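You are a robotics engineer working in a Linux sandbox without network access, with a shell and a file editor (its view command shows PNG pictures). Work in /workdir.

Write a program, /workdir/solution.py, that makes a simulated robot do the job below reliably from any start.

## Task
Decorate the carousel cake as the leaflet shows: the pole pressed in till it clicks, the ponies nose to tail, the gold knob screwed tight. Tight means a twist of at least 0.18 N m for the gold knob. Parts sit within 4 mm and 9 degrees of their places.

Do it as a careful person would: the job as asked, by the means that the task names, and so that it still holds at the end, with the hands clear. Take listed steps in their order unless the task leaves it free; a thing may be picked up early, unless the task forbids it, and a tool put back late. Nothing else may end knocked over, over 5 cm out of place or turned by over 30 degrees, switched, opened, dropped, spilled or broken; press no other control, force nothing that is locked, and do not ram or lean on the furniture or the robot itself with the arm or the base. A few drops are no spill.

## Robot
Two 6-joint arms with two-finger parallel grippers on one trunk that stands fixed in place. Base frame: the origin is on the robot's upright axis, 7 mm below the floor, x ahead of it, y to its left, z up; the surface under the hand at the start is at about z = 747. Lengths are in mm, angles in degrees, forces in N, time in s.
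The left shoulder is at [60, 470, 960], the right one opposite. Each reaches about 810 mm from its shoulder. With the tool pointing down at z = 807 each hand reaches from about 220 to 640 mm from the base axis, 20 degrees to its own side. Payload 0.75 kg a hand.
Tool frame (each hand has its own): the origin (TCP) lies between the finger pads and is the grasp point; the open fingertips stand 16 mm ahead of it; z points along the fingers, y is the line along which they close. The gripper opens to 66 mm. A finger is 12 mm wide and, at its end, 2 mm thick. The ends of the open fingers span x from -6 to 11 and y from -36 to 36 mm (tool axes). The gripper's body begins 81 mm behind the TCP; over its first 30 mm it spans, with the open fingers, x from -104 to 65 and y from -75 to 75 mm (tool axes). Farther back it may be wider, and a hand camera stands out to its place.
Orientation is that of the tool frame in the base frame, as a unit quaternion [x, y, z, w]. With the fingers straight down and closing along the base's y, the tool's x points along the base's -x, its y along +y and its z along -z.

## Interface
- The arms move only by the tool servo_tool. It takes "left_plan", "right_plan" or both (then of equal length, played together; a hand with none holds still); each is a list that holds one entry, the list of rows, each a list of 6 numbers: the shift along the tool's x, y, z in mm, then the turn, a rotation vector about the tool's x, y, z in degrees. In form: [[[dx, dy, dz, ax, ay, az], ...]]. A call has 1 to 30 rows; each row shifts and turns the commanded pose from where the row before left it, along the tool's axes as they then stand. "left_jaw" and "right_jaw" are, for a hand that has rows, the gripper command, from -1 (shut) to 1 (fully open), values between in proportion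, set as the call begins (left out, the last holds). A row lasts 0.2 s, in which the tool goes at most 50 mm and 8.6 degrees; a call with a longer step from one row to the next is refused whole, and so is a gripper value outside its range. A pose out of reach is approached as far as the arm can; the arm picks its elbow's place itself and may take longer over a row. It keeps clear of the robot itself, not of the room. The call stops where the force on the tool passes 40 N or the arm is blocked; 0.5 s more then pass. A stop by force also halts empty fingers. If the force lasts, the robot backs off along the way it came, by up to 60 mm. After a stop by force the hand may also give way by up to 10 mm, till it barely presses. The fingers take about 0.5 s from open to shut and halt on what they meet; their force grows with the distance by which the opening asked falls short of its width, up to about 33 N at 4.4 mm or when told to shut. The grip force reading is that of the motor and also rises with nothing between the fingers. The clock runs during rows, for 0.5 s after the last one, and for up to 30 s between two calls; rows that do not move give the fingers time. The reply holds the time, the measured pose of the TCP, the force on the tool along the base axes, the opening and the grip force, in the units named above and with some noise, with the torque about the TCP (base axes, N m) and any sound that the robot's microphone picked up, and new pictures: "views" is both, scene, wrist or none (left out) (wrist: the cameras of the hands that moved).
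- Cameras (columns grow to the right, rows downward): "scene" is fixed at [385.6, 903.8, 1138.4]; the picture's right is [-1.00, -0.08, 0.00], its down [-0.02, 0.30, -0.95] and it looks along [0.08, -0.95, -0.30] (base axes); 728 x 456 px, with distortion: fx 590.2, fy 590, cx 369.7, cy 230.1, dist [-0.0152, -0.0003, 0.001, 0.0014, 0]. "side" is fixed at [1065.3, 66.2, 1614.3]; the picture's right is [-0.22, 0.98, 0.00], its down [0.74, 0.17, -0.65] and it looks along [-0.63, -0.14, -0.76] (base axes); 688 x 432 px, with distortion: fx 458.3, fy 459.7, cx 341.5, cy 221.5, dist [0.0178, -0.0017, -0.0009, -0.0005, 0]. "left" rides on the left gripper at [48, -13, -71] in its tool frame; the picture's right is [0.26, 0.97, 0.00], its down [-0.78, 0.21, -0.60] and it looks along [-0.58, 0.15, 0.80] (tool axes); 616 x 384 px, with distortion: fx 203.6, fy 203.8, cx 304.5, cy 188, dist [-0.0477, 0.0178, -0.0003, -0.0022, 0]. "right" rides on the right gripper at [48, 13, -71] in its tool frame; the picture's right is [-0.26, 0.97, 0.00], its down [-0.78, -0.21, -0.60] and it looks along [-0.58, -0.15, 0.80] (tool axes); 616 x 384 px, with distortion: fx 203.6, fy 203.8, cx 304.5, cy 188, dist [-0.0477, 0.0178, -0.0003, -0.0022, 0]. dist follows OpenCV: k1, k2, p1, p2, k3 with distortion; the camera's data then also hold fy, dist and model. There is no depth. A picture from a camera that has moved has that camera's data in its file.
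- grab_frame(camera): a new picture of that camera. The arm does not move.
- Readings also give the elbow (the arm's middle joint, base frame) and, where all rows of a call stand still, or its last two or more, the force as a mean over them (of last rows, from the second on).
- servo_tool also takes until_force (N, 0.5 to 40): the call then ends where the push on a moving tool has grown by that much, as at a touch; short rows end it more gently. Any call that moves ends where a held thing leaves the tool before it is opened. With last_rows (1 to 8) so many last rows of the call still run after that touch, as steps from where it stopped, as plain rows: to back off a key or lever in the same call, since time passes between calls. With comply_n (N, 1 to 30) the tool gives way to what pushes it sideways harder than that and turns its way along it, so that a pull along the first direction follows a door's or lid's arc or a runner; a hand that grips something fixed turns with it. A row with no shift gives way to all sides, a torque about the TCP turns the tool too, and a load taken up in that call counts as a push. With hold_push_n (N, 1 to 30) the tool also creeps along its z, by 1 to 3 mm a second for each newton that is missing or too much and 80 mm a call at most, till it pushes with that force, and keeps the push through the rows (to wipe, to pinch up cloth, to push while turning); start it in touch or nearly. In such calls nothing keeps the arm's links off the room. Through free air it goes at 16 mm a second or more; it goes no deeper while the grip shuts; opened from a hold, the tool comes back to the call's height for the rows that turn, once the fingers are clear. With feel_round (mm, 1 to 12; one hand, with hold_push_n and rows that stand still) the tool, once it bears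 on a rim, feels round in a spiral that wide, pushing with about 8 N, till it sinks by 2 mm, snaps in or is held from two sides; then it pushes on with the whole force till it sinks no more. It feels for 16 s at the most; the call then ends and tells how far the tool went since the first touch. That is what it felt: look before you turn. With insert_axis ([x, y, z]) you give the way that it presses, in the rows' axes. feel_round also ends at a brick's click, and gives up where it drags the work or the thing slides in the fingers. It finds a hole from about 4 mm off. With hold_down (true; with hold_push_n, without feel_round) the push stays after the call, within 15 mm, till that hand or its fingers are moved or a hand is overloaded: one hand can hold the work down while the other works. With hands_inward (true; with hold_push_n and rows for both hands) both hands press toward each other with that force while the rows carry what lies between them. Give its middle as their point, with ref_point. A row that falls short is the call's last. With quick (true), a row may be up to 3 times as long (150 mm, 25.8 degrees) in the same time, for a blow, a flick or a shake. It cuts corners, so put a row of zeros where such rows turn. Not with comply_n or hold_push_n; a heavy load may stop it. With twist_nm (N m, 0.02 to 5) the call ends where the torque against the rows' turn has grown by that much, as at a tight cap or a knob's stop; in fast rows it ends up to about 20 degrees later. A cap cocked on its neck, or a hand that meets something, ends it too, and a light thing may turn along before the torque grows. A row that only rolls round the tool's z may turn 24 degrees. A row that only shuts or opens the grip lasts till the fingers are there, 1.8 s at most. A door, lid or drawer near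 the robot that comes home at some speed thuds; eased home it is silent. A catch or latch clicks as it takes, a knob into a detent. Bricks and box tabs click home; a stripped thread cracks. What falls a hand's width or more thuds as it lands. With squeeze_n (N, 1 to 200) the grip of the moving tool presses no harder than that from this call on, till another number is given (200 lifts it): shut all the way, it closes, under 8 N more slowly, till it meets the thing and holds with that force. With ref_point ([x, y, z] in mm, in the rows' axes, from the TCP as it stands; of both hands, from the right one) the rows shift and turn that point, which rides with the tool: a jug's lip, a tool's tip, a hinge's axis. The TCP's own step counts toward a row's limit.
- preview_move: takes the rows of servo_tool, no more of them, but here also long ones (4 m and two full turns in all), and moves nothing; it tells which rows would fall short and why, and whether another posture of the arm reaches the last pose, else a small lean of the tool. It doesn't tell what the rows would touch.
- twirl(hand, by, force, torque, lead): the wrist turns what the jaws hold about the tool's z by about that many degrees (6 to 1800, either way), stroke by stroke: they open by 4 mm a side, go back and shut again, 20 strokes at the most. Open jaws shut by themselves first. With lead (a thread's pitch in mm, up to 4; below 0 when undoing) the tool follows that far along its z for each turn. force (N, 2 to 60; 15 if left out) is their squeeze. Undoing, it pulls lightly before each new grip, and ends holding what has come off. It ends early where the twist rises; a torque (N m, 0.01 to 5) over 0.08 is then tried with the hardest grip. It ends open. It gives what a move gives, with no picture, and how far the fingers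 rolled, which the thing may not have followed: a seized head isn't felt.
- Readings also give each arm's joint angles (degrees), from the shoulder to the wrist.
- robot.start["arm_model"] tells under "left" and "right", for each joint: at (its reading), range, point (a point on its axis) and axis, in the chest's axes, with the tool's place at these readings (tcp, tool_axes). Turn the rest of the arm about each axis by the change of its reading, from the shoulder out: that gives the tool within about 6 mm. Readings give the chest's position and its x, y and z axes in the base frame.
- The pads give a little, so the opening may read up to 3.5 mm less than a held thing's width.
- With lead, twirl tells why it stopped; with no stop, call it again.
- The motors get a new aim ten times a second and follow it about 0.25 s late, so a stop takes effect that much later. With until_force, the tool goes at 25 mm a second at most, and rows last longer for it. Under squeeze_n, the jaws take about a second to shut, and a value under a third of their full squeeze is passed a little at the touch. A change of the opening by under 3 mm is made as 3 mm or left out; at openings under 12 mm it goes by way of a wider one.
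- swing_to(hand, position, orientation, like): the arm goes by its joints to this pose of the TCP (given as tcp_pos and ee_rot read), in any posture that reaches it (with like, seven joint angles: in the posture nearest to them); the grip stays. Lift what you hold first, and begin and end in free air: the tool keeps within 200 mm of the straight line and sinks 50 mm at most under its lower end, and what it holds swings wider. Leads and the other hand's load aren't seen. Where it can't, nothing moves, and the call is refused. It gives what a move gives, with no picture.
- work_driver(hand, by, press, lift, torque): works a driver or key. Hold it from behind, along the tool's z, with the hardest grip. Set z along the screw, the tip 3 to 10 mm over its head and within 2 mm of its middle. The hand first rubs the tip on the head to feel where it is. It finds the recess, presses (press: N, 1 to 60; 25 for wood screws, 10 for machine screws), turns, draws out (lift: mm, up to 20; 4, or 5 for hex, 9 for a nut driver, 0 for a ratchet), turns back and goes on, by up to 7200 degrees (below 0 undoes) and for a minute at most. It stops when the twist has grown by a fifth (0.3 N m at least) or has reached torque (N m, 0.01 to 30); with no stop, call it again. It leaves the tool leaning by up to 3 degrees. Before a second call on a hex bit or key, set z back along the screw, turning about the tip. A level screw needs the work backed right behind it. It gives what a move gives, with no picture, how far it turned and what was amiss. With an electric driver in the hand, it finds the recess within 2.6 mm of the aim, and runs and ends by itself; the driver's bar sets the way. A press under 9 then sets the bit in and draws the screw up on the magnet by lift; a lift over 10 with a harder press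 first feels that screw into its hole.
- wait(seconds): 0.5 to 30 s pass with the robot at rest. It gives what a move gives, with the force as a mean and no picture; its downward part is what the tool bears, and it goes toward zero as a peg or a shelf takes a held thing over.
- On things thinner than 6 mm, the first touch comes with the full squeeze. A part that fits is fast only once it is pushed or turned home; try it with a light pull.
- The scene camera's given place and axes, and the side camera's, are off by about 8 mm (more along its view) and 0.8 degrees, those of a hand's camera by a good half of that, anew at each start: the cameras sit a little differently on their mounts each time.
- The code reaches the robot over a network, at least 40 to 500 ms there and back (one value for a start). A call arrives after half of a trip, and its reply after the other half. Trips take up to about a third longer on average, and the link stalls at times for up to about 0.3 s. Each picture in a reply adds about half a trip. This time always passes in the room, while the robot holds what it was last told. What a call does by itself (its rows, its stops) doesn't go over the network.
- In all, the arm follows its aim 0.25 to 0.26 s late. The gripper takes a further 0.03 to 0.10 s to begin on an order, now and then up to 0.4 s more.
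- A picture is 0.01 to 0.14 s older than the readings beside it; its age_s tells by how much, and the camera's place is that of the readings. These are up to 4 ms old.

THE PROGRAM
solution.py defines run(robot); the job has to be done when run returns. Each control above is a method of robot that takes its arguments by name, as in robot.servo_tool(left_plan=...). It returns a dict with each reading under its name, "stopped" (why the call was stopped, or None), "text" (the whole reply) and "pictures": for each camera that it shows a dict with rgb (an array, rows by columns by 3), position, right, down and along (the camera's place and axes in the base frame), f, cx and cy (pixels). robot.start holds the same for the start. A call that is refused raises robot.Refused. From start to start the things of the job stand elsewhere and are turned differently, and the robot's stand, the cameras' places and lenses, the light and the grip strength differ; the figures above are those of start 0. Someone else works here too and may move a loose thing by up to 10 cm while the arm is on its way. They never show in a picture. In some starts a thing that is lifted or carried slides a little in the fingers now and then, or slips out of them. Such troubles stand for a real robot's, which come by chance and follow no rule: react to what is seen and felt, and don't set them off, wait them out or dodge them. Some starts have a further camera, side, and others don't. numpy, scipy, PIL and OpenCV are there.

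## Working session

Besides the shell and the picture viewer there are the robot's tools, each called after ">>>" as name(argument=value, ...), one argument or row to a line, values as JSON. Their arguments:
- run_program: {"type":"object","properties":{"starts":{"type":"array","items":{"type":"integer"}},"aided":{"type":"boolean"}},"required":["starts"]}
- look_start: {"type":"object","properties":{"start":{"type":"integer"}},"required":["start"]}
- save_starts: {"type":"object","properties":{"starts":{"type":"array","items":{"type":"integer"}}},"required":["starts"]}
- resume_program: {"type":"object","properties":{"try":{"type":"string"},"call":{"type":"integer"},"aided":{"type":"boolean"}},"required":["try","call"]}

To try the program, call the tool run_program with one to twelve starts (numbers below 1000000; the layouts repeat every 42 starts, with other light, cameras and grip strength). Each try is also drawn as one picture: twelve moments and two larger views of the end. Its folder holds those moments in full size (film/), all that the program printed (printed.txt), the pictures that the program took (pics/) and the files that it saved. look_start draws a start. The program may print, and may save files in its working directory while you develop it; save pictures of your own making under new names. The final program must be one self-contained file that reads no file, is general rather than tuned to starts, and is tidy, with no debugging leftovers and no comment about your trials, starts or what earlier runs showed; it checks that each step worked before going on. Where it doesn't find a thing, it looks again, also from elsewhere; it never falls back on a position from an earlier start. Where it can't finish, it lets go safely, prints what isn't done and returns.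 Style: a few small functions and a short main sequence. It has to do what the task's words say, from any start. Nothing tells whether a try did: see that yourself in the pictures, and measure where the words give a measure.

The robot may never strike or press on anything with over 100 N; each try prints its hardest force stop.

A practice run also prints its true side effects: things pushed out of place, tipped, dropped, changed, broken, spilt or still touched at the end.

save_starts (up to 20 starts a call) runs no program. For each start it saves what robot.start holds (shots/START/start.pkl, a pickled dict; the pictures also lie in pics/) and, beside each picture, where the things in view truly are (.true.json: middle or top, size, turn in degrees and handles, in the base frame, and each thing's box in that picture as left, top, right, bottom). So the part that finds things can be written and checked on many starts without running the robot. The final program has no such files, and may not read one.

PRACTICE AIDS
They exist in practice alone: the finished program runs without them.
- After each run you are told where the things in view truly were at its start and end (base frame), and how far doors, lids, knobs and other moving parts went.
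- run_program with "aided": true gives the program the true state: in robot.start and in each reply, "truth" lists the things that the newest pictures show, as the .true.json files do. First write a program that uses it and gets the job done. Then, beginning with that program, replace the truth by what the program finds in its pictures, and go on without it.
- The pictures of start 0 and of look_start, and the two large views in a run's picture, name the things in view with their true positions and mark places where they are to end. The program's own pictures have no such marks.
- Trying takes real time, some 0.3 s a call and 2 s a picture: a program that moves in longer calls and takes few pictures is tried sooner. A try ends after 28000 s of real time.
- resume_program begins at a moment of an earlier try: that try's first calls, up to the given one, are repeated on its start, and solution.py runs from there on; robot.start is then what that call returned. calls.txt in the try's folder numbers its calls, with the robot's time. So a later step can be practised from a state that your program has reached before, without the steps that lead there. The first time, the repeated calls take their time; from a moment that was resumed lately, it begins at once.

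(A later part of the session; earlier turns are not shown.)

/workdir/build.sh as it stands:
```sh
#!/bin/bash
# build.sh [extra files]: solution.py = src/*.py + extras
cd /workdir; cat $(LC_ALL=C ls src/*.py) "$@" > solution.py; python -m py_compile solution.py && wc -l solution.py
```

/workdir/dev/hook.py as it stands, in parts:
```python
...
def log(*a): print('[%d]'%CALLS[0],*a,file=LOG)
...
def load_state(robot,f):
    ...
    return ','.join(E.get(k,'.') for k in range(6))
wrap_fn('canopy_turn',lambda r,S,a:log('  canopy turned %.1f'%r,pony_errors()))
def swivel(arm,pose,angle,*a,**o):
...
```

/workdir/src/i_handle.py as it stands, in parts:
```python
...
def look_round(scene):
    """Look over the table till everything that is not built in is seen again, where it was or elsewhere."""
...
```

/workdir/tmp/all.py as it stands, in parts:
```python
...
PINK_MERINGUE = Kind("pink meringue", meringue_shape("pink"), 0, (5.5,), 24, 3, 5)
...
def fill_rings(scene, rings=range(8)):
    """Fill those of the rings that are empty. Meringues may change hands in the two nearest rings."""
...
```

>>> run_program(
  starts=[460,461,464,448],
)

```text
start 460: the program ran to its end; ended at 348 s after 159 calls; force stops 0; side effects: none; picture: runs/089_start460/film.png
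truly, at the start (base frame, mm): carousel ring cake middle [492.0, -72.0, 782.0], turned -94.0 degrees; carousel deck middle [594.0, 196.0, 746.0], turned -80.0 degrees; carousel barrel middle [648.0, -422.0, 773.0], turned 178.0 degrees; white sugar pony middle [559.0, -291.0, 782.0], turned -95.0 degrees; pink sugar pony middle [496.0, -364.0, 782.0], turned -95.0 degrees; white sugar pony middle [544.0, -447.0, 782.0], turned -95.0 degrees; pink sugar pony middle [551.0, -369.0, 782.0], turned -95.0 degrees; white sugar pony middle [489.0, -442.0, 782.0], turned -95.0 degrees; pink sugar pony middle [503.0, -286.0, 782.0], turned -95.0 degrees; striped canopy middle [389.0, 182.0, 755.0], turned -92.0 degrees; blue flag middle [529.0, 335.0, 769.0], turned -104.0 degrees; pink meringue middle [379.0, -251.0, 752.0], turned -98.0 degrees; yellow meringue middle [330.0, -314.0, 752.0], turned -139.0 degrees; pink meringue middle [713.0, -361.0, 752.0], turned 95.0 degrees; yellow meringue middle [300.0, -261.0, 752.0], turned 123.0 degrees; pink meringue middle [291.0, -104.0, 752.0], turned -2.0 degrees
truly, at the end (base frame, mm): carousel ring cake middle [492.0, -72.0, 782.0], turned -94.0 degrees; carousel deck middle [594.0, 196.0, 746.0], turned -80.0 degrees; carousel barrel middle [648.0, -422.0, 773.0], turned 178.0 degrees; white sugar pony middle [559.0, -291.0, 782.0], turned -95.0 degrees; pink sugar pony middle [496.0, -364.0, 782.0], turned -95.0 degrees; white sugar pony middle [544.0, -447.0, 782.0], turned -95.0 degrees; pink sugar pony middle [551.0, -369.0, 782.0], turned -95.0 degrees; white sugar pony middle [489.0, -442.0, 782.0], turned -95.0 degrees; pink sugar pony middle [503.0, -286.0, 782.0], turned -95.0 degrees; striped canopy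 middle [389.0, 182.0, 755.0], turned -92.0 degrees; blue flag middle [529.0, 335.0, 769.0], turned -104.0 degrees; pink meringue middle [380.0, -252.0, 752.0], turned -97.0 degrees; yellow meringue middle [330.0, -314.0, 752.0], turned -139.0 degrees; pink meringue middle [713.0, -361.0, 752.0], turned 95.0 degrees; yellow meringue middle [300.0, -261.0, 752.0], turned 123.0 degrees; pink meringue middle [371.0, -230.0, 749.0], turned 124.0 degrees
drops ['meringue', 'meringue', 'meringue']
Looking again: the held thing left the tool.
Looking again: the held thing left the tool.
Stopped: no hand can bring the pink meringue to its place. Not done: set meringues, set pole, set deck, set barrel, set ponies, line up ponies, set canopy, screw knob, tighten knob, set flag, fill rings

start 461: the program ran to its end; ended at 232 s after 101 calls; force stops 0; side effects: none; picture: runs/089_start461/film.png
truly, at the start (base frame, mm): carousel ring cake middle [497.0, -51.0, 792.0], turned -85.0 degrees; carousel deck middle [557.0, 214.0, 756.0], turned -92.0 degrees; carousel barrel middle [333.0, -366.0, 783.0], turned 77.0 degrees; white sugar pony middle [607.0, -258.0, 792.0], turned -85.0 degrees; pink sugar pony middle [557.0, -340.0, 792.0], turned -85.0 degrees; white sugar pony middle [619.0, -414.0, 792.0], turned -85.0 degrees; pink sugar pony middle [613.0, -336.0, 792.0], turned -85.0 degrees; white sugar pony middle [564.0, -418.0, 792.0], turned -85.0 degrees; pink sugar pony middle [551.0, -263.0, 792.0], turned -85.0 degrees; striped canopy middle [359.0, 182.0, 765.0], turned -86.0 degrees; blue flag middle [635.0, 337.0, 779.0], turned -88.0 degrees; pink meringue middle [429.0, -399.0, 762.0], turned 88.0 degrees; yellow meringue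 middle [411.0, -305.0, 762.0], turned 95.0 degrees; pink meringue middle [722.0, -387.0, 762.0], turned -48.0 degrees; yellow meringue middle [295.0, 57.0, 762.0], turned -173.0 degrees; pink meringue middle [433.0, -252.0, 762.0], turned -61.0 degrees
truly, at the end (base frame, mm): carousel ring cake middle [497.0, -51.0, 792.0], turned -85.0 degrees; carousel deck middle [557.0, 214.0, 756.0], turned -92.0 degrees; carousel barrel middle [333.0, -366.0, 783.0], turned 77.0 degrees; white sugar pony middle [607.0, -258.0, 792.0], turned -85.0 degrees; pink sugar pony middle [557.0, -340.0, 792.0], turned -85.0 degrees; white sugar pony middle [619.0, -414.0, 792.0], turned -85.0 degrees; pink sugar pony middle [613.0, -336.0, 792.0], turned -85.0 degrees; white sugar pony middle [564.0, -418.0, 792.0], turned -85.0 degrees; pink sugar pony middle [551.0, -263.0, 792.0], turned -85.0 degrees; striped canopy middle [359.0, 182.0, 765.0], turned -86.0 degrees; blue flag middle [635.0, 337.0, 779.0], turned -88.0 degrees; pink meringue middle [429.0, -399.0, 762.0], turned 88.0 degrees; yellow meringue middle [411.0, -305.0, 762.0], turned 95.0 degrees; pink meringue middle [722.0, -387.0, 762.0], turned -48.0 degrees; yellow meringue middle [295.0, 57.0, 762.0], turned -173.0 degrees; pink meringue middle [382.0, -216.0, 757.0], turned -83.0 degrees
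drops ['meringue', 'meringue', 'meringue']
Looking again: the held thing left the tool.
Stopped: no hand can bring the pink meringue to its place. Not done: set meringues, set pole, set deck, set barrel, set ponies, line up ponies, set canopy, screw knob, tighten knob, set flag, fill rings

start 464: the program ran to its end; ended at 330 s after 156 calls; force stops 0; side effects: none; picture: runs/089_start464/film.png
truly, at the start (base frame, mm): carousel ring cake middle [473.0, -195.0, 782.0], turned -96.0 degrees; carousel deck middle [583.0, 57.0, 745.0], turned -83.0 degrees; carousel barrel middle [594.0, -609.0, 773.0], turned -31.0 degrees; white sugar pony middle [520.0, -404.0, 782.0], turned -92.0 degrees; pink sugar pony middle [461.0, -480.0, 782.0], turned -92.0 degrees; white sugar pony middle [514.0, -560.0, 782.0], turned -92.0 degrees; pink sugar pony middle [517.0, -482.0, 782.0], turned -92.0 degrees; white sugar pony middle [459.0, -558.0, 782.0], turned -92.0 degrees; pink sugar pony middle [464.0, -402.0, 782.0], turned -92.0 degrees; striped canopy middle [380.0, 114.0, 755.0], turned -81.0 degrees; blue flag middle [579.0, 192.0, 768.0], turned -113.0 degrees; pink meringue middle [294.0, -380.0, 751.0], turned -116.0 degrees; yellow meringue middle [288.0, -90.0, 751.0], turned 157.0 degrees; pink meringue middle [436.0, -684.0, 751.0], turned -103.0 degrees; yellow meringue middle [346.0, -402.0, 751.0], turned 100.0 degrees; pink meringue middle [490.0, -687.0, 751.0], turned 95.0 degrees
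truly, at the end (base frame, mm): carousel ring cake middle [473.0, -195.0, 782.0], turned -96.0 degrees; carousel deck middle [583.0, 57.0, 745.0], turned -83.0 degrees; carousel barrel middle [594.0, -609.0, 773.0], turned -31.0 degrees; white sugar pony middle [520.0, -404.0, 782.0], turned -92.0 degrees; pink sugar pony middle [461.0, -480.0, 782.0], turned -92.0 degrees; white sugar pony middle [514.0, -560.0, 782.0], turned -92.0 degrees; pink sugar pony middle [517.0, -482.0, 782.0], turned -92.0 degrees; white sugar pony middle [459.0, -558.0, 782.0], turned -92.0 degrees; pink sugar pony middle [464.0, -402.0, 782.0], turned -92.0 degrees; striped canopy middle [380.0, 114.0, 755.0], turned -81.0 degrees; pink meringue middle [350.0, -379.0, 747.0], turned 106.0 degrees; yellow meringue middle [288.0, -90.0, 751.0], turned 157.0 degrees; pink meringue middle [436.0, -684.0, 751.0], turned -103.0 degrees; yellow meringue middle [346.0, -405.0, 751.0], turned 102.0 degrees; pink meringue middle [490.0, -687.0, 751.0], turned 95.0 degrees; yellow meringue middle [667.0, -464.0, 751.0], turned -38.0 degrees
drops ['meringue', 'meringue', 'meringue']
Looking again: the held thing left the tool.
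Looking again: the held thing left the tool.
Stopped: no hand can bring the pink meringue to its place. Not done: set meringues, set pole, set deck, set barrel, set ponies, line up ponies, set canopy, screw knob, tighten knob, set flag, fill rings

start 448: the program ran to its end; ended at 436 s after 185 calls; force stops 0; side effects: fair meringue on the floor; picture: runs/089_start448/film.png
truly, at the start (base frame, mm): carousel ring cake middle [525.0, -13.0, 778.0], turned -92.0 degrees; carousel deck middle [603.0, 235.0, 742.0], turned -80.0 degrees; carousel barrel middle [485.0, -489.0, 769.0], turned -6.0 degrees; white sugar pony middle [616.0, -223.0, 778.0], turned -86.0 degrees; pink sugar pony middle [566.0, -305.0, 778.0], turned -86.0 degrees; white sugar pony middle [627.0, -378.0, 778.0], turned -86.0 degrees; pink sugar pony middle [622.0, -301.0, 778.0], turned -86.0 degrees; white sugar pony middle [571.0, -382.0, 778.0], turned -86.0 degrees; pink sugar pony middle [560.0, -227.0, 778.0], turned -86.0 degrees; striped canopy middle [414.0, 248.0, 752.0], turned -86.0 degrees; blue flag middle [583.0, 369.0, 765.0], turned -86.0 degrees; pink meringue middle [697.0, -152.0, 748.0], turned 28.0 degrees; yellow meringue middle [542.0, -468.0, 748.0], turned -161.0 degrees; pink meringue middle [368.0, -230.0, 748.0], turned 71.0 degrees; yellow meringue middle [342.0, -166.0, 748.0], turned 12.0 degrees; pink meringue middle [433.0, -237.0, 748.0], turned -118.0 degrees
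truly, at the end (base frame, mm): carousel ring cake middle [525.0, -13.0, 778.0], turned -92.0 degrees; carousel deck middle [603.0, 235.0, 742.0], turned -80.0 degrees; carousel barrel middle [485.0, -489.0, 769.0], turned -6.0 degrees; white sugar pony middle [616.0, -223.0, 778.0], turned -86.0 degrees; pink sugar pony middle [566.0, -305.0, 778.0], turned -86.0 degrees; white sugar pony middle [627.0, -378.0, 778.0], turned -86.0 degrees; pink sugar pony middle [622.0, -301.0, 778.0], turned -86.0 degrees; white sugar pony middle [571.0, -382.0, 778.0], turned -86.0 degrees; pink sugar pony middle [560.0, -227.0, 778.0], turned -86.0 degrees; striped canopy middle [414.0, 248.0, 752.0], turned -86.0 degrees; blue flag middle [583.0, 369.0, 765.0], turned -86.0 degrees; pink meringue middle [697.0, -152.0, 748.0], turned 28.0 degrees; yellow meringue middle [542.0, -468.0, 748.0], turned -161.0 degrees; pink meringue middle [7.0, -555.0, 6.0], turned 158.0 degrees; yellow meringue middle [342.0, -166.0, 748.0], turned 12.0 degrees; pink meringue middle [433.0, -237.0, 748.0], turned -118.0 degrees
drops ['meringue', 'meringue', 'meringue']
Looking again: the held thing left the tool.
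Stopped: the pink meringue is nowhere to be seen. Not done: set meringues, set pole, set deck, set barrel, set ponies, line up ponies, set canopy, screw knob, tighten knob, set flag, fill rings
```

```bash
cd /workdir && python - <<'EOF'
import glob,re
N=0
for f in sorted(glob.glob('runs/0[3-8]*/log.txt')):
    L=open(f).read().split('\n');last=None
    if any('DROP' in l for l in L): continue
    N+=1
    for i,l in enumerate(L):
        if 'PLAN' in l: last=l
        if 'TROUBLE' in l and ('left the tool' in l or 'left the fingers' in l):
            nxt=[x for x in L[i:i+60] if 'FOUND' in x][:2]
            print(f[5:-8],re.sub(r' +',' ',last or '')[:60],'|',l[l.find('row'):][:7],'|',[re.sub(r' +',' ',x)[-60:] for x in nxt][-1:], 'OK' if 'decorated' in open(f[:-7]+'printed.txt').read() else 'NOT')
print(N)
EOF
for r in 460 461 464 448; do echo == $r; ./lg 089_start$r 45 999 'settle|glide|XX' | head -40; done
```

```text
038_start21  | row 5 ( | [] NOT
049_start85 [507] PLAN barrel 2 cost 2.7 right lean 28 h 57 from [ 332.  | row 5 ( | ['el [0.95 0.51] [ 358.08 -329.16 752.95] tilt 89.7 yaw -160.1'] OK
050_start107 [944] PLAN canopy 2 cost 2.9 left lean 28 h 31 from [366. 38 | row 5 ( | [' canopy [0.95 0.95] [366.01 383.85 737.01] tilt 0.0 yaw -9.0'] OK
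059_start108 [471] PLAN deck 2 cost 4.0 left lean 28 h 13 from [637. 264. | row 4 ( | ['ND deck [0.96 0.96] [648.43 263.85 736.87] tilt 0.0 yaw 86.6'] OK
084_start73 [590] PLAN barrel 5 cost 8.9 right lean 35 h 57 from [ 628.  | row 4 ( | ['rrel [0.95 0.95] [ 674.92 -452.66 755.02] tilt 89.7 yaw 50.2'] NOT
084_start78 [917] PLAN canopy 2 cost 2.8 left lean 42 h 31 from [407. 23 | row 5 ( | [' canopy [0.95 0.95] [407.31 234.43 745.74] tilt 0.0 yaw 62.7'] OK
088_start448 [969] PLAN canopy 2 cost 2.7 left lean 35 h 31 from [411. 25 | row 6 ( | [' canopy [0.96 0.96] [443.47 233.21 733.91] tilt 0.0 yaw 23.6'] OK
088_start448 [1026] PLAN canopy 2 cost 2.9 left lean 35 h 31 from [443. 2 | row 1 ( | [' canopy [0.96 0.96] [448.47 231.49 733.9 ] tilt 0.0 yaw 20.7'] OK
088_start460 [44] PLAN pink meringue 2 cost 4.2 right lean 28 h 12 from [ | row 20  | ['ringue [0.66 0.65] [ 358.4 -215.67 741.96] tilt 0.0 yaw -0.0'] NOT
088_start460 [154] PLAN pink meringue 2 cost 4.2 right lean 28 h 12 from  | row 27  | ['[206] FOUND pink meringue [0.35 0.21] none'] NOT
150
== 460
[47] locate pink meringue 1 seen 0.6 d [2.1 -1.6 -0.9] dtilt 0.0 at [289.5 -109.8 738.2] tilt 0.0 yaw -0.0
[52] grasp opening 22.1
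[53] DROP pink meringue
[57] TROUBLE the held thing left the tool
[101] FOUND pink meringue [0.6 0.5] [263.9 -55.1 736.7] tilt 0.0 yaw -0.0
[101] PLAN pink meringue 2 cost 4.5 right lean 28 h 12 from [264. -55. 737.] to cake [374. -117. 749.] turn -162
[103] locate pink meringue 1 seen 0.3 d [-1.8 -3.8 0.2] dtilt 0.0 at [262.0 -58.9 737.0] tilt 0.0 yaw -0.0
[109] grasp opening 25.2
[110] DROP pink meringue
[114] TROUBLE the held thing left the tool
[158] FOUND pink meringue [0.5 0.5] [361.2 -238.1 742.7] tilt 0.0 yaw -0.0
[158] PLAN pink meringue 2 cost 239.8 right lean 56 h 12 from [354. -243. 752.] to cake [374. -117. 750.] turn 3
[158] PLAN pink meringue 7 cost 239.8 right lean 56 h 12 from [354. -243. 752.] to cake [374. -117. 750.] turn 3
[158] TROUBLE no hand can bring the pink meringue to its place
[159] END 467s cpu 148 mem 214
== 461
[46] locate pink meringue 1 seen 0.9 d [-0.9 -1.3 -0.2] dtilt 0.0 at [429.6 -251.7 745.0] tilt 0.0 yaw 0.0
[51] grasp opening 22.9
[52] DROP pink meringue
[56] TROUBLE the held thing left the tool
[100] FOUND pink meringue [0.6 0.6] [382.4 -211.9 749.0] tilt 0.0 yaw 0.0
[100] PLAN pink meringue 2 cost 122.0 right lean 63 h 12 from [390. -206. 760.] to cake [386. -106. 757.] turn -151
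[100] PLAN pink meringue 7 cost 122.0 right lean 63 h 12 from [390. -206. 760.] to cake [386. -106. 757.] turn -151
[100] TROUBLE no hand can bring the pink meringue to its place
[101] END 347s cpu 107 mem 223
== 464
[46] locate pink meringue 1 seen 0.8 d [-3.3 -2.3 0.1] dtilt 0.0 at [294.4 -382.6 736.5] tilt 0.0 yaw 0.0
[52] grasp opening 22.1
[53] DROP pink meringue
[57] TROUBLE the held thing left the tool
[101] FOUND pink meringue [0.9 0.8] [357.9 -351.0 736.7] tilt 0.0 yaw 0.0
[101] PLAN pink meringue 2 cost 4.7 right lean 7 h 11 from [358. -351. 737.] to cake [358. -230. 748.] turn 99
[103] locate pink meringue 1 seen 0.8 d [-3.0 -0.7 -0.0] dtilt 0.0 at [354.9 -351.8 736.7] tilt 0.0 yaw -0.0
[106] grasp opening 22.7
[107] DROP pink meringue
[111] TROUBLE the held thing left the tool
[155] FOUND pink meringue [0.6 0.6] [350.5 -380.5 738.7] tilt 0.0 yaw -0.0
[155] PLAN pink meringue 2 cost 63.5 right lean 63 h 12 from [340. -382. 750.] to cake [358. -230. 748.] turn 13
[155] PLAN pink meringue 6 cost 59.3 right lean 63 h 12 from [340. -382. 750.] to cake [367. -136. 748.] turn 25
[155] TROUBLE no hand can bring the pink meringue to its place
[156] END 431s cpu 126 mem 224
== 448
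[46] locate pink meringue 1 seen 0.9 d [-0.3 -0.9 -0.1] dtilt 0.0 at [363.1 -229.3 732.9] tilt 0.0 yaw -0.0
[51] grasp opening 22.8
[52] DROP pink meringue
[55] REPLY servo_tool {'heard': 'thud'} None
[56] TROUBLE the held thing left the tool
[100] FOUND pink meringue [0.4 0.3] none
[100] FOUND pink meringue [0.2 0.1] none
[142] FOUND pink meringue [0.4 0.4] none
[142] FOUND pink meringue [0.3 0.2] none
[184] FOUND pink meringue [0.3 0.3] none
[184] FOUND pink meringue [0.5 0.3] none
[184] TROUBLE the pink meringue is nowhere to be seen
[185] END 515s cpu 141 mem 218
```

```bash
cd /workdir && cat dev/rest.py; cat > dev/r460.py <<'EOF'


def _RUN(robot):
    scene=load_state(robot,'/workdir/runs/088_start460/state_44.pkl')
    for a in scene.arms: a.command=a.reading
    m=min([t for t in scene.things if t.kind is PINK_MERINGUE],key=lambda t:norm(t.place-[287,-107,739]));m.lost=True
    try:
        look_round(scene);fill_rings(scene,(4,));look_round(scene)
    except Trouble as t: print(t)
EOF
./build.sh dev/hook.py dev/r460.py
```

```text
def run(robot):
    P=Proxy(robot);S=load_state(P,STATE)
    def note(name):
        P.grab_frame(camera='scene');d=S[DECK];E={}
        for p in S.on(d):
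            k=norm(apply(d.pose,SOCKETS)-p.place,axis=1).argmin();E[k]='%.1f'%-p.turn_to(d.pose@PONY_SEATS[k])
        print(name,pony_errors(),[E.get(k) for k in range(6)])
    note('start')
    for step in (look_round,line_up_ponies,look_round): step(S);note(step.__name__)
1943 solution.py
```

>>> resume_program(
  try="088_start460",
  call=59,
)

```text
start 460: the program ran to its end; ended at 330 s after 104 calls; force stops 0; side effects: none; picture: runs/090_start460/film.png
truly, at the start (base frame, mm): carousel ring cake middle [492.0, -72.0, 782.0], turned -94.0 degrees; carousel deck middle [594.0, 196.0, 746.0], turned -80.0 degrees; carousel barrel middle [648.0, -422.0, 773.0], turned 178.0 degrees; white sugar pony middle [559.0, -291.0, 782.0], turned -95.0 degrees; pink sugar pony middle [496.0, -364.0, 782.0], turned -95.0 degrees; white sugar pony middle [544.0, -447.0, 782.0], turned -95.0 degrees; pink sugar pony middle [551.0, -369.0, 782.0], turned -95.0 degrees; white sugar pony middle [489.0, -442.0, 782.0], turned -95.0 degrees; pink sugar pony middle [503.0, -286.0, 782.0], turned -95.0 degrees; striped canopy middle [389.0, 182.0, 755.0], turned -92.0 degrees; blue flag middle [529.0, 335.0, 769.0], turned -104.0 degrees; pink meringue middle [379.0, -251.0, 752.0], turned -98.0 degrees; yellow meringue middle [330.0, -314.0, 752.0], turned -139.0 degrees; pink meringue middle [713.0, -361.0, 752.0], turned 95.0 degrees; yellow meringue middle [300.0, -261.0, 752.0], turned 123.0 degrees; pink meringue middle [291.0, -104.0, 752.0], turned -2.0 degrees
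truly, at the end (base frame, mm): carousel ring cake middle [492.0, -72.0, 782.0], turned -94.0 degrees; carousel deck middle [594.0, 196.0, 746.0], turned -80.0 degrees; carousel barrel middle [648.0, -422.0, 773.0], turned 178.0 degrees; white sugar pony middle [559.0, -291.0, 782.0], turned -95.0 degrees; pink sugar pony middle [496.0, -364.0, 782.0], turned -95.0 degrees; white sugar pony middle [544.0, -447.0, 782.0], turned -95.0 degrees; pink sugar pony middle [551.0, -369.0, 782.0], turned -95.0 degrees; white sugar pony middle [489.0, -442.0, 782.0], turned -95.0 degrees; pink sugar pony middle [503.0, -286.0, 782.0], turned -95.0 degrees; striped canopy middle [389.0, 182.0, 755.0], turned -92.0 degrees; blue flag middle [529.0, 335.0, 769.0], turned -104.0 degrees; pink meringue middle [381.0, -253.0, 752.0], turned -100.0 degrees; yellow meringue middle [330.0, -314.0, 752.0], turned -139.0 degrees; pink meringue middle [713.0, -361.0, 752.0], turned 95.0 degrees; yellow meringue middle [300.0, -261.0, 752.0], turned 123.0 degrees; pink meringue middle [378.0, -111.0, 764.0], turned 161.0 degrees
```

```bash
cd /workdir && for f in runs/08[78]*/log.txt; do echo -n "${f:5:12} "; grep -E "swivel|canopy turned|stroke twist|REPLY.*torque" $f | grep -B6 "stroke twist" | sed -E 's/^\[[0-9]+\] +//; s/canopy turned/ct/; s/ [-0-9.,]+,[-0-9.,]+$//; s/REPLY.*/STOP/' | tr '\n' '|' | cut -c1-230; echo; done; ls *.md notes* 2>/dev/null; sed -n 1,60p dev/judge.py
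```

```text
087_start424 ct 0.1|swivel -24 of -24 T 0.2 26.6|ct 5.5|ct 0.0|swivel -44 of -45 T 0.25 25.6|ct 28.3|stroke twist True|

087_start429 ct 0.0|swivel -24 of -24 T 0.16 26.8|ct 3.6|ct 0.2|swivel -44 of -45 T 0.19 25.4|ct 22.8|stroke twist True|

087_start434 ct 0.0|swivel -24 of -24 T 0.19 26.1|ct 2.6|ct 0.0|swivel -45 of -45 T 0.17 25.5|ct 25.5|stroke twist True|

087_start436 ct 0.2|swivel -24 of -24 T 0.2 26.8|ct 4.6|ct -0.1|swivel -44 of -45 T 0.34 25.6|ct 26.0|stroke twist True|

087_start437 ct 0.4|swivel -24 of -24 T 0.17 25.8|ct 3.1|ct -0.3|swivel -45 of -45 T 0.14 25.5|ct 23.0|stroke twist True|

087_start438 ct 0.4|swivel -24 of -24 T 0.16 26.9|ct 9.7|ct -0.1|swivel -45 of -45 T 0.15 25.7|ct 26.1|stroke twist True|

087_start440 ct 0.5|swivel -24 of -24 T 0.16 26.7|ct 8.0|ct 0.2|swivel -45 of -45 T 0.16 25.8|ct 29.2|stroke twist True|

087_start441 ct 2.0|swivel -24 of -24 T 0.14 25.6|ct 10.5|ct 0.0|swivel -44 of -45 T 0.18 25.6|ct 29.9|stroke twist True|

087_start442 ct 0.6|swivel -24 of -24 T 0.15 25.7|ct 10.6|ct -0.0|swivel -44 of -45 T 0.22 25.2|ct 22.1|stroke twist True|

087_start444 ct 0.0|swivel -24 of -24 T 0.18 26.5|ct 6.4|ct 0.1|swivel -44 of -45 T 0.23 25.7|ct 23.0|stroke twist True|

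087_start445 ct -0.3|swivel -23 of -24 T 0.17 26.0|ct 2.9|ct 0.0|swivel -45 of -45 T 0.15 25.5|ct 19.5|stroke twist True|

087_start446 ct 0.3|swivel -24 of -24 T 0.22 26.7|ct 9.5|ct 0.2|swivel -45 of -45 T 0.21 25.3|ct 22.5|stroke twist True|

088_start448 ct 0.1|swivel -23 of -24 T 0.27 27.0|ct 12.9|ct 0.3|swivel -45 of -45 T 0.2 25.5|ct 27.3|stroke twist True|

088_start449 ct -0.2|swivel -24 of -24 T 0.14 26.5|ct 10.8|ct -0.1|swivel -45 of -45 T 0.2 25.5|ct 26.5|stroke twist True|

088_start450 ct 0.0|swivel -23 of -24 T 0.16 26.7|ct 10.4|ct 0.2|swivel -45 of -45 T 0.27 25.2|ct 26.6|stroke twist True|

088_start452 ct 0.0|swivel -24 of -24 T 0.21 25.5|ct 4.8|ct -0.1|swivel -45 of -45 T 0.23 25.5|ct 21.4|stroke twist True|

088_start453 ct 1.3|swivel -7 of -7 T 0.17 25.5|ct 3.9|ct 0.1|swivel -45 of -45 T 0.16 25.5|ct 24.9|stroke twist True|

088_start454 ct 0.0|swivel -24 of -24 T 0.14 25.8|ct 4.1|ct 0.5|swivel -45 of -45 T 0.17 25.5|ct 21.5|stroke twist True|

088_start456 ct 0.0|swivel -24 of -24 T 0.13 26.7|ct 3.6|ct 0.4|swivel -45 of -45 T 0.2 25.5|ct 18.6|stroke twist True|

088_start457 ct 0.1|swivel -24 of -24 T 0.16 26.7|ct 3.8|ct 0.2|swivel -44 of -45 T 0.21 25.4|ct 26.7|stroke twist True|

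088_start458 ct -0.0|swivel -24 of -24 T 0.2 26.2|ct 3.9|ct 0.3|swivel -45 of -45 T 0.21 25.5|ct 13.4|stroke twist False|ct 0.1|swivel -45 of -45 T 0.15 25.5|ct 30.5|stroke twist True|

088_start460 
088_start461 ct 0.1|swivel -24 of -24 T 0.24 26.8|ct 5.0|ct -0.1|swivel -45 of -45 T 0.16 25.5|ct 25.0|stroke twist True|

088_start464 ct 0.1|swivel -24 of -24 T 0.18 26.6|ct 4.3|ct 0.0|swivel -44 of -45 T 0.18 25.4|ct 25.4|stroke twist True|

import pickle,sys,glob,numpy as np
w=lambda a,p=360:(a+p/2)%p-p/2
for run in sorted(glob.glob('runs/'+sys.argv[1])):
    T=pickle.load(open(run+'/truth_end.pkl','rb'));g=lambda n:[t for t in T if n in t['name']]
    if not g('deck'): print(run,'no deck');continue
    d=g('deck')[0];c=g('cake')[0];s=f"{run[5:]} deck {w(d['yaw']-c['yaw'],60):.0f}/{d['tilt']} "
    for n in('canopy','flag'):
        for t in g(n): s+=f"{n} {w(t['yaw']-(c['yaw'] if n=='canopy' else w(c['yaw'],90)-90),45 if n=='canopy' else 360):.0f}/{t['tilt']} z{t['centre'][2]-c['centre'][2]:.0f} "
    s+='| ponies(yaw/tilt fwd,out)'
    for t in g('pony'):
        r=np.subtract(t['centre'],d['centre']);a=np.degrees(np.arctan2(r[1],r[0]));k=a-w(a-d['yaw'],60)
        s+=f" {w(t['yaw']-k-90):.0f}/{t['tilt']}({np.hypot(*r[:2])*np.sin(np.radians(a-k)):.0f},{np.hypot(*r[:2])-54:.0f})"
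    s+=' | mer'
    for t in g('meringue'):
        r=np.subtract(t['centre'],c['centre']);a=np.degrees(np.arctan2(r[1],r[0]));k=np.radians(a-w(a-c['yaw']-22.5,45))
        s+=f" {np.hypot(r[0]-122.4*np.cos(k),r[1]-122.4*np.sin(k)):.0f}/{t['tilt']}"
    print(s)
```

```bash
cd /workdir && for f in runs/08[678]*/log.txt; do echo -n "${f:5:12} "; sed -n '/STROKE/,/stroke twist True/p' $f | grep -E "swivel" | sed -E 's/.* T ([-0-9.]+) .*/\1/' | tr '\n' ' ' ; echo; done; ls -lt dev | head -30; for f in dev/e10.py dev/e11.py dev/e12.py dev/stiff.py; do echo "#### $f"; cat $f; done
```

```text
086_start420 0.1 0.24 0.2 0.15 0.16 0.15 0.17 0.16 0.15 0.13 0.15 0.19 0.14 0.14 0.13 0.13 0.2 0.21 0.08 0.2 0.16 0.12 0.2 0.16 0.13 0.19 0.18 0.16 0.19 0.19 0.15 0.09 0.21 0.23 0.24 
086_start422 0.13 0.1 0.17 0.18 0.1 0.13 0.11 0.13 0.12 0.12 0.11 0.18 0.16 0.14 0.13 0.13 0.17 0.15 0.14 0.1 0.16 0.19 0.16 0.12 0.16 0.1 0.17 0.17 0.18 0.2 
086_start423 0.15 0.16 0.12 0.17 0.14 0.15 0.11 0.12 0.18 0.15 0.14 0.18 0.18 0.09 0.14 0.16 0.14 0.15 0.12 0.13 0.17 0.14 0.17 0.18 0.11 0.11 0.17 0.16 0.22 0.19 
086_start424 0.16 0.19 0.15 0.21 0.17 0.14 0.16 0.15 0.15 0.16 0.18 0.14 0.13 0.16 0.16 0.14 0.18 0.16 0.14 0.14 0.15 0.2 0.17 0.17 0.2 0.18 0.14 0.15 0.19 0.23 
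086_start425 0.14 0.12 0.15 0.13 0.14 0.11 0.09 0.12 0.12 0.15 0.14 0.1 0.1 0.13 0.17 0.09 0.09 0.12 0.14 0.13 0.14 0.16 0.12 0.12 0.1 0.17 0.09 0.15 0.17 0.12 
086_start426 0.12 0.15 0.18 0.12 0.14 0.18 0.14 0.17 0.16 0.1 0.22 0.22 0.11 0.19 0.1 0.08 0.17 0.2 0.11 0.15 0.17 0.12 0.15 0.15 0.13 0.17 0.22 0.14 0.16 0.2 0.12 0.15 0.23 0.2 0.14 0.17 
086_start428 0.18 0.19 0.15 0.15 0.2 0.16 0.12 0.21 0.19 0.15 0.21 0.18 0.17 0.17 0.21 0.17 0.14 0.2 0.11 0.17 0.16 0.15 0.17 0.21 0.16 0.15 0.21 0.16 0.16 0.15 0.26 0.28 
086_start429 0.1 0.13 0.15 0.15 0.16 0.18 0.14 0.09 0.13 0.13 0.18 0.12 0.18 0.11 0.15 0.11 0.19 0.13 0.1 0.16 0.14 0.14 0.09 0.13 0.15 0.12 0.12 0.31 0.14 
086_start430 0.09 0.13 0.14 0.09 0.13 0.12 0.09 0.11 0.11 0.1 0.14 0.1 0.14 0.13 0.14 0.15 0.14 0.1 0.14 0.16 0.2 0.14 0.1 0.11 0.11 0.09 0.17 0.1 0.28 
086_start432 0.11 0.16 0.17 0.13 0.2 0.2 0.14 0.14 0.2 0.14 0.14 0.22 0.17 0.17 0.18 0.15 0.19 0.16 0.14 0.21 0.12 0.12 0.18 0.22 0.12 0.13 0.19 0.14 0.16 0.2 0.12 0.16 0.18 0.14 0.17 0.16 
086_start433 0.12 0.06 0.1 0.15 0.18 0.08 0.17 0.12 0.11 0.13 0.17 0.1 0.08 0.11 0.11 0.16 0.15 0.15 0.11 0.04 0.1 0.11 0.14 0.12 0.12 0.11 0.15 0.17 0.08 
086_start434 
087_start424 0.21 0.19 0.11 0.16 0.19 0.16 0.15 0.11 0.1 0.18 0.17 0.2 0.17 0.12 0.15 0.16 0.18 0.17 0.16 0.15 0.14 0.17 0.17 0.11 0.16 0.14 0.16 0.2 0.2 0.25 
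087_start429 0.12 0.15 0.14 0.11 0.16 0.16 0.09 0.09 0.14 0.17 0.16 0.15 0.11 0.11 0.11 0.2 0.17 0.16 0.13 0.14 0.17 0.15 0.15 0.14 0.16 0.12 0.12 0.16 0.19 
087_start434 0.17 0.17 0.17 0.14 0.16 0.2 0.16 0.15 0.21 0.13 0.12 0.17 0.16 0.15 0.2 0.16 0.14 0.15 0.15 0.16 0.17 0.13 0.15 0.17 0.15 0.17 0.18 0.16 0.16 0.04 0.18 0.11 0.14 0.19 0.17 
087_start436 0.19 0.15 0.16 0.13 0.15 0.11 0.11 0.12 0.12 0.15 0.11 0.12 0.13 0.14 0.2 0.15 0.14 0.12 0.14 0.16 0.19 0.07 0.12 0.12 0.18 0.11 0.12 0.13 0.2 0.34 
087_start437 0.13 0.14 0.2 0.13 0.15 0.13 0.1 0.16 0.16 0.12 0.18 0.18 0.11 0.13 0.16 0.14 0.12 0.09 0.13 0.22 0.23 0.17 0.13 0.18 0.12 0.18 0.19 0.14 0.19 0.18 0.07 0.15 0.16 0.14 0.17 0.14 
087_start438 0.09 0.19 -0.02 0.09 0.18 0.19 0.1 0.17 0.16 0.06 0.2 0.1 0.12 0.19 0.22 0.14 0.14 0.14 0.15 0.13 0.12 0.06 0.13 0.16 0.07 0.07 0.18 0.11 0.15 0.16 0.08 0.17 0.09 0.18 0.16 0.15 
087_start440 0.12 0.19 0.17 0.16 0.2 0.2 0.19 0.18 0.23 0.15 0.16 0.2 0.15 0.16 0.17 0.19 0.19 0.24 0.14 0.2 0.17 0.13 0.14 0.18 0.14 0.16 0.15 0.15 0.19 0.2 0.1 0.24 0.17 0.16 0.16 0.16 
087_start441 0.11 0.16 0.19 0.17 0.2 0.2 0.16 0.09 0.18 0.19 0.11 0.14 0.2 0.14 0.13 0.16 0.17 0.18 0.14 0.2 0.2 0.15 0.12 0.17 0.2 0.11 0.13 0.17 0.14 0.18 
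087_start442 0.17 0.14 0.13 0.14 0.16 0.19 0.17 0.15 0.15 0.09 0.12 0.17 0.12 0.14 0.14 0.06 0.14 0.16 0.15 0.11 0.15 0.12 0.12 0.17 0.14 0.15 0.19 0.15 0.15 0.22 
087_start444 0.15 0.15 0.15 0.13 0.19 0.21 0.15 0.16 0.14 0.1 0.17 0.19 0.16 0.17 0.18 0.1 0.19 0.13 0.15 0.18 0.21 0.14 0.22 0.17 0.07 0.18 0.2 0.1 0.13 0.15 0.17 0.14 0.18 0.23 
087_start445 0.17 0.13 0.19 0.13 0.19 0.17 0.18 0.15 0.16 0.13 0.17 0.16 0.1 0.17 0.12 0.08 0.17 0.22 0.11 0.14 0.18 0.13 0.17 0.08 0.12 0.18 0.17 0.06 0.13 0.17 0.12 0.16 0.17 0.15 
087_start446 0.14 0.17 0.22 0.19 0.17 0.17 0.17 0.15 0.22 0.16 0.17 0.23 0.2 0.14 0.18 0.18 0.17 0.17 0.16 0.18 0.18 0.16 0.21 0.26 0.14 0.14 0.18 0.19 0.11 0.21 0.22 0.21 
088_start448 0.09 0.18 0.1 0.14 0.1 0.21 0.1 0.11 0.12 0.17 0.08 0.19 0.06 0.19 0.08 0.17 0.08 0.17 0.07 0.2 0.07 0.17 0.1 0.18 0.08 0.15 0.24 0.25 0.27 0.2 
088_start449 0.08 0.12 0.09 0.15 0.06 0.13 0.08 0.13 0.08 0.17 0.13 0.15 0.08 0.14 0.08 0.17 0.04 0.13 0.1 0.15 0.08 0.1 0.03 0.17 0.06 0.11 0.18 0.15 0.14 0.2 
088_start450 0.11 0.14 0.14 0.12 0.16 0.21 0.08 0.19 0.19 0.16 0.17 0.19 0.11 0.13 0.18 0.13 0.16 0.17 0.16 0.14 0.15 0.11 0.2 0.24 0.11 0.13 0.19 0.09 0.16 0.22 0.21 0.16 0.27 
088_start452 0.09 0.12 0.17 0.15 0.17 0.1 0.1 0.16 0.13 0.13 0.14 0.16 0.12 0.17 0.11 0.14 0.15 0.12 0.13 0.2 0.18 0.12 0.19 0.11 0.12 0.19 0.15 0.12 0.16 0.15 0.15 0.13 0.16 0.17 0.18 0.15 0.09 0.17 0.21 0.23 
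088_start453 0.11 0.17 0.17 0.14 0.16 0.16 0.16 0.15 0.14 0.1 0.16 0.18 0.12 0.18 0.14 0.11 0.18 0.15 0.13 0.1 0.16 0.13 0.14 0.19 0.11 0.12 0.13 0.12 0.13 0.18 0.18 0.17 0.16 
088_start454 0.11 0.08 0.14 0.06 0.22 0.21 0.11 0.19 0.17 0.11 0.12 0.17 0.11 0.15 0.2 0.11 0.16 0.18 0.13 0.11 0.11 0.04 0.15 0.12 0.11 0.1 0.15 0.14 0.11 0.13 0.1 0.06 0.06 0.14 0.17 
088_start456 0.08 0.16 0.06 0.17 0.07 0.16 0.09 0.16 0.09 0.18 0.07 0.15 0.09 0.18 0.11 0.13 0.08 0.12 0.08 0.11 0.08 0.17 0.1 0.13 0.07 0.16 0.16 0.09 0.13 0.2 
088_start457 0.13 0.16 0.09 0.1 0.14 0.15 0.2 0.24 0.16 0.17 0.23 0.18 0.16 0.15 0.21 0.16 0.12 0.14 0.1 0.14 0.14 0.17 0.14 0.15 0.16 0.2 0.15 0.11 0.18 0.2 0.12 0.16 0.16 0.21 
088_start458 0.11 0.21 0.02 0.09 0.13 0.13 0.13 0.09 0.12 0.13 0.12 0.19 0.1 0.13 0.17 0.09 0.13 0.13 0.09 0.19 0.06 0.11 0.14 0.14 0.07 0.15 0.14 0.1 0.16 0.16 0.09 0.2 0.21 0.15 
088_start460 
088_start461 0.14 0.21 0.23 0.12 0.2 0.2 0.11 0.21 0.15 0.11 0.24 0.19 0.11 0.25 0.15 0.13 0.18 0.19 0.12 0.22 0.25 0.14 0.2 0.18 0.15 0.21 0.13 0.13 0.21 0.16 0.17 0.18 0.19 0.24 0.16 
088_start464 0.15 0.11 0.11 0.14 0.16 0.17 0.14 0.14 0.14 0.17 0.15 0.14 0.14 0.12 0.12 0.09 0.12 0.15 0.15 0.14 0.12 0.14 0.08 0.11 0.11 0.14 0.14 0.18 0.18 
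total 272
-rw-r--r-- 1 agent agent  362 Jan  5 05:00 r460.py
-rw-r--r-- 1 agent agent 1022 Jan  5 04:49 drop2.py
-rw-r--r-- 1 agent agent 1089 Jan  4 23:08 slid.py
-rw-r--r-- 1 agent agent  450 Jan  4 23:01 flag1.py
-rw-r--r-- 1 agent agent 1193 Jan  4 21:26 lift1.py
-rw-r--r-- 1 agent agent 1071 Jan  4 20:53 lift0.py
-rw-r--r-- 1 agent agent 1526 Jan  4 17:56 slide_test.py
-rw-r--r-- 1 agent agent 7507 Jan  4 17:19 hook.py
-rw-r--r-- 1 agent agent  676 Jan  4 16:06 drop.py
-rw-r--r-- 1 agent agent  432 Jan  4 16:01 rest.py
-rw-r--r-- 1 agent agent  727 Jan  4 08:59 entries.py
-rw-r--r-- 1 agent agent 1086 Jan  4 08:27 e12.py
-rw-r--r-- 1 agent agent 1186 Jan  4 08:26 drift.py
-rw-r--r-- 1 agent agent  618 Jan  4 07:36 weak.py
-rw-r--r-- 1 agent agent 1408 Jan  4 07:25 e11.py
-rw-r--r-- 1 agent agent 1303 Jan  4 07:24 gain.py
-rw-r--r-- 1 agent agent 1169 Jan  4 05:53 e10.py
-rw-r--r-- 1 agent agent 1348 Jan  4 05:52 flute.py
-rw-r--r-- 1 agent agent 1054 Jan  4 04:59 leaf.py
-rw-r--r-- 1 agent agent 1269 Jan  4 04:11 p4.py
-rw-r--r-- 1 agent agent 1120 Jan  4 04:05 judge.py
-rw-r--r-- 1 agent agent  729 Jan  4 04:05 strokes.py
-rw-r--r-- 1 agent agent 1606 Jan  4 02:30 replay.py
-rw-r--r-- 1 agent agent 2560 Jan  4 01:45 e8.py
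-rw-r--r-- 1 agent agent 2303 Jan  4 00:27 observer.py
-rw-r--r-- 1 agent agent  603 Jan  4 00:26 sub.py
-rw-r--r-- 1 agent agent  564 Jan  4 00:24 show.py
-rw-r--r-- 1 agent agent 2815 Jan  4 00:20 jtune.py
-rw-r--r-- 1 agent agent 1644 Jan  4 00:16 jsim.py
#### dev/e10.py

def run(robot):
    robot=Proxy(robot);scene=load_state(robot,'/workdir/runs/035_start21/state_942.pkl');CALLS[0]=930
    for a in scene.arms: a.command=a.reading
    knob,canopy=scene[KNOB],scene[CANOPY];knob.pose=upright(knob.place);arm,grip,angle=longest_stroke(scene,knob);grip=turn('z',-60)@grip
    def roll(a,step=2,**k):
        q=arm.reading[5];c=arm.command;arm.send([[0,0,0,0,0,step*np.sign(a)]]*int(abs(a)/step),**k)
        if not arm.reply['stopped']: arm.command=c+[0,0,0,0,0,a]
        if k: print('thr',k['twist_nm'],'went %.0f'%(arm.reading[5]-q),'T',arm.reply[arm.name+'_wrist_torque'][2],(arm.reply['stopped'] or '')[11:17],end='; ')
    print('air reversed',end=' ')
    for t in(.04,.1,.2): roll(-20);roll(20,twist_nm=t)
    print('\nair forward',end=' ')
    for t in(.04,.1): roll(-24);roll(4);roll(20,twist_nm=t)
    for t in(.12,.18,.22,.26,.3,.36,.44):
        reach_for(scene,arm,knob,grip);p=knob.pose=upright(knob.place);grasp(arm,knob);roll(2);canopy_turn(scene,arm);print('\nT0',arm.reply[arm.name+'_wrist_torque'][2],end=' ')
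        roll(24,twist_nm=t);print('canopy %.1f'%canopy_turn(scene,arm),end='');release(arm,knob);knob.pose=p
#### dev/e11.py

def grasp_flats(arm, knob, grip):
    pose, angles = knob.pose, np.array([0, -10, -20])
    def width_at(angle):
        arm.follow([arm.joints] * 2, **arm.jaw(KNOB.width + SPARE))
        arm.glide(pose @ turn("z", angle) @ grip)
        arm.settle(pose @ turn("z", angle) @ grip, 1, PAD)
        grasp(arm, knob)
        return arm.opening
    widths = np.array([width_at(angle) for angle in angles])
    a=atan2(-widths @ sin(12 * angles), -widths @ cos(12 * angles)) / 12 % -30
    print(widths,'%.0f'%a,width_at(a),end=' ')

def run(robot):
    robot=Proxy(robot);scene=load_state(robot,'/workdir/runs/035_start21/state_942.pkl');CALLS[0]=930
    for a in scene.arms: a.command=a.reading
    knob,canopy=scene[KNOB],scene[CANOPY];knob.pose=upright(knob.place);arm,grip,angle=longest_stroke(scene,knob);grip=turn('z',-60)@grip
    T=lambda:arm.reply[arm.name+'_wrist_torque'][2]
    for a,step,thr in [(45,5,.26),(45,5,.26),(-45,8,5),(45,4,.22),(45,4,.3),(-45,8,5),(50,6,.26),(30,6,.36),(30,6,.46),(30,8,.6)]:
        reach_for(scene,arm,knob,grip);p=knob.pose=upright(knob.place);grasp_flats(arm,knob,grip);canopy_turn(scene,arm);t0=T()
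        swivel(arm,p,-a,step,push=1.5,twist_nm=thr)
        print(a,step,thr,'went %.0f'%yaw_of(inv(p)@arm.tool@arm.grip),'STOP'*bool(arm.reply['stopped']),'T',t0,T(),arm.opening,'c%.0f'%canopy_turn(scene,arm),arm.heard,pony_errors());release(arm,knob);knob.pose=p
#### dev/e12.py

PLAN=eval(open('/workdir/tmp/plan.txt').read())
def run(robot):
    robot=Proxy(robot);scene=load_state(robot,PLAN[0])
    knob,canopy=scene[KNOB],scene[CANOPY];knob.pose=upright(knob.place);arm,grip,angle=longest_stroke(scene,knob);grip=turn('z',min(0,(130-angle)/2))@grip
    T=lambda:arm.reply[arm.name+'_wrist_torque'][2]
    F=lambda:np.round(arm.reply[arm.name+'_force'])
    C=lambda:[t['centre'][:2] for t in TRUE[0] if 'cake' in t['name']]
    for strokes in PLAN[1:]:
        g=grip if strokes[0][0]>0 else turn('z',-90)@grip
        reach_for(scene,arm,knob,g);e=pony_errors();p=knob.pose=upright(knob.place);grasp_flats(arm,knob,g);print(e,'flats c%.0f'%canopy_turn(scene,arm),pony_errors(),T(),F(),arm.opening,C());q=p
        for a,step,thr,push in strokes:
            swivel(arm,q,-a,step,push=push,twist_nm=thr);d=yaw_of(inv(q)@arm.tool@arm.grip);q=q@turn('z',d)
            print('  ',a,step,thr,push,'went %.0f'%d,'STOP'*bool(arm.reply['stopped']),'T',T(),F(),arm.opening,'c%.0f'%canopy_turn(scene,arm),arm.heard,pony_errors())
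        release(arm,knob);knob.pose=p
#### dev/stiff.py
import sys;sys.path.insert(0,'.')
from dev.lib import *
import dev.kin as kin
def jac(q):
    M=link_poses(q)[1];J=[]
    for e in np.eye(6):
        N=link_poses(q+e*.01)[1];J.append(np.r_[(N-M)[:3,3]/1000,kin.rvec(N[:3,:3]@M[:3,:3].T)]/np.radians(.01))
    return np.array(J)
s,log=pickle.load(open('runs/006_start0/log.pkl','rb'))
for hh in ('left','right'):
  sh=shift(*-kin.shoulder(hh));D=[]
  for h,M,r in log:
    if h!=hh: continue
    q=solve_joints(sh@kin.pose(r,h));c=solve_joints(sh@M);tau=jac(q)@np.r_[r[h+'_force'],r[h+'_wrist_torque']]
    D.append(np.r_[c-q,tau])
  D=np.array(D);D=D[np.isfinite(D).all(1)];print(np.median(abs(D),0),[np.corrcoef(D[:,i],D[:,6+i])[0,1].round(2) for i in range(6)],np.median(abs(D[:,6:]),0)/np.radians(np.median(abs(D[:,:6]),0)))
print(log[3][2]['text'],log[3][2].keys())
```

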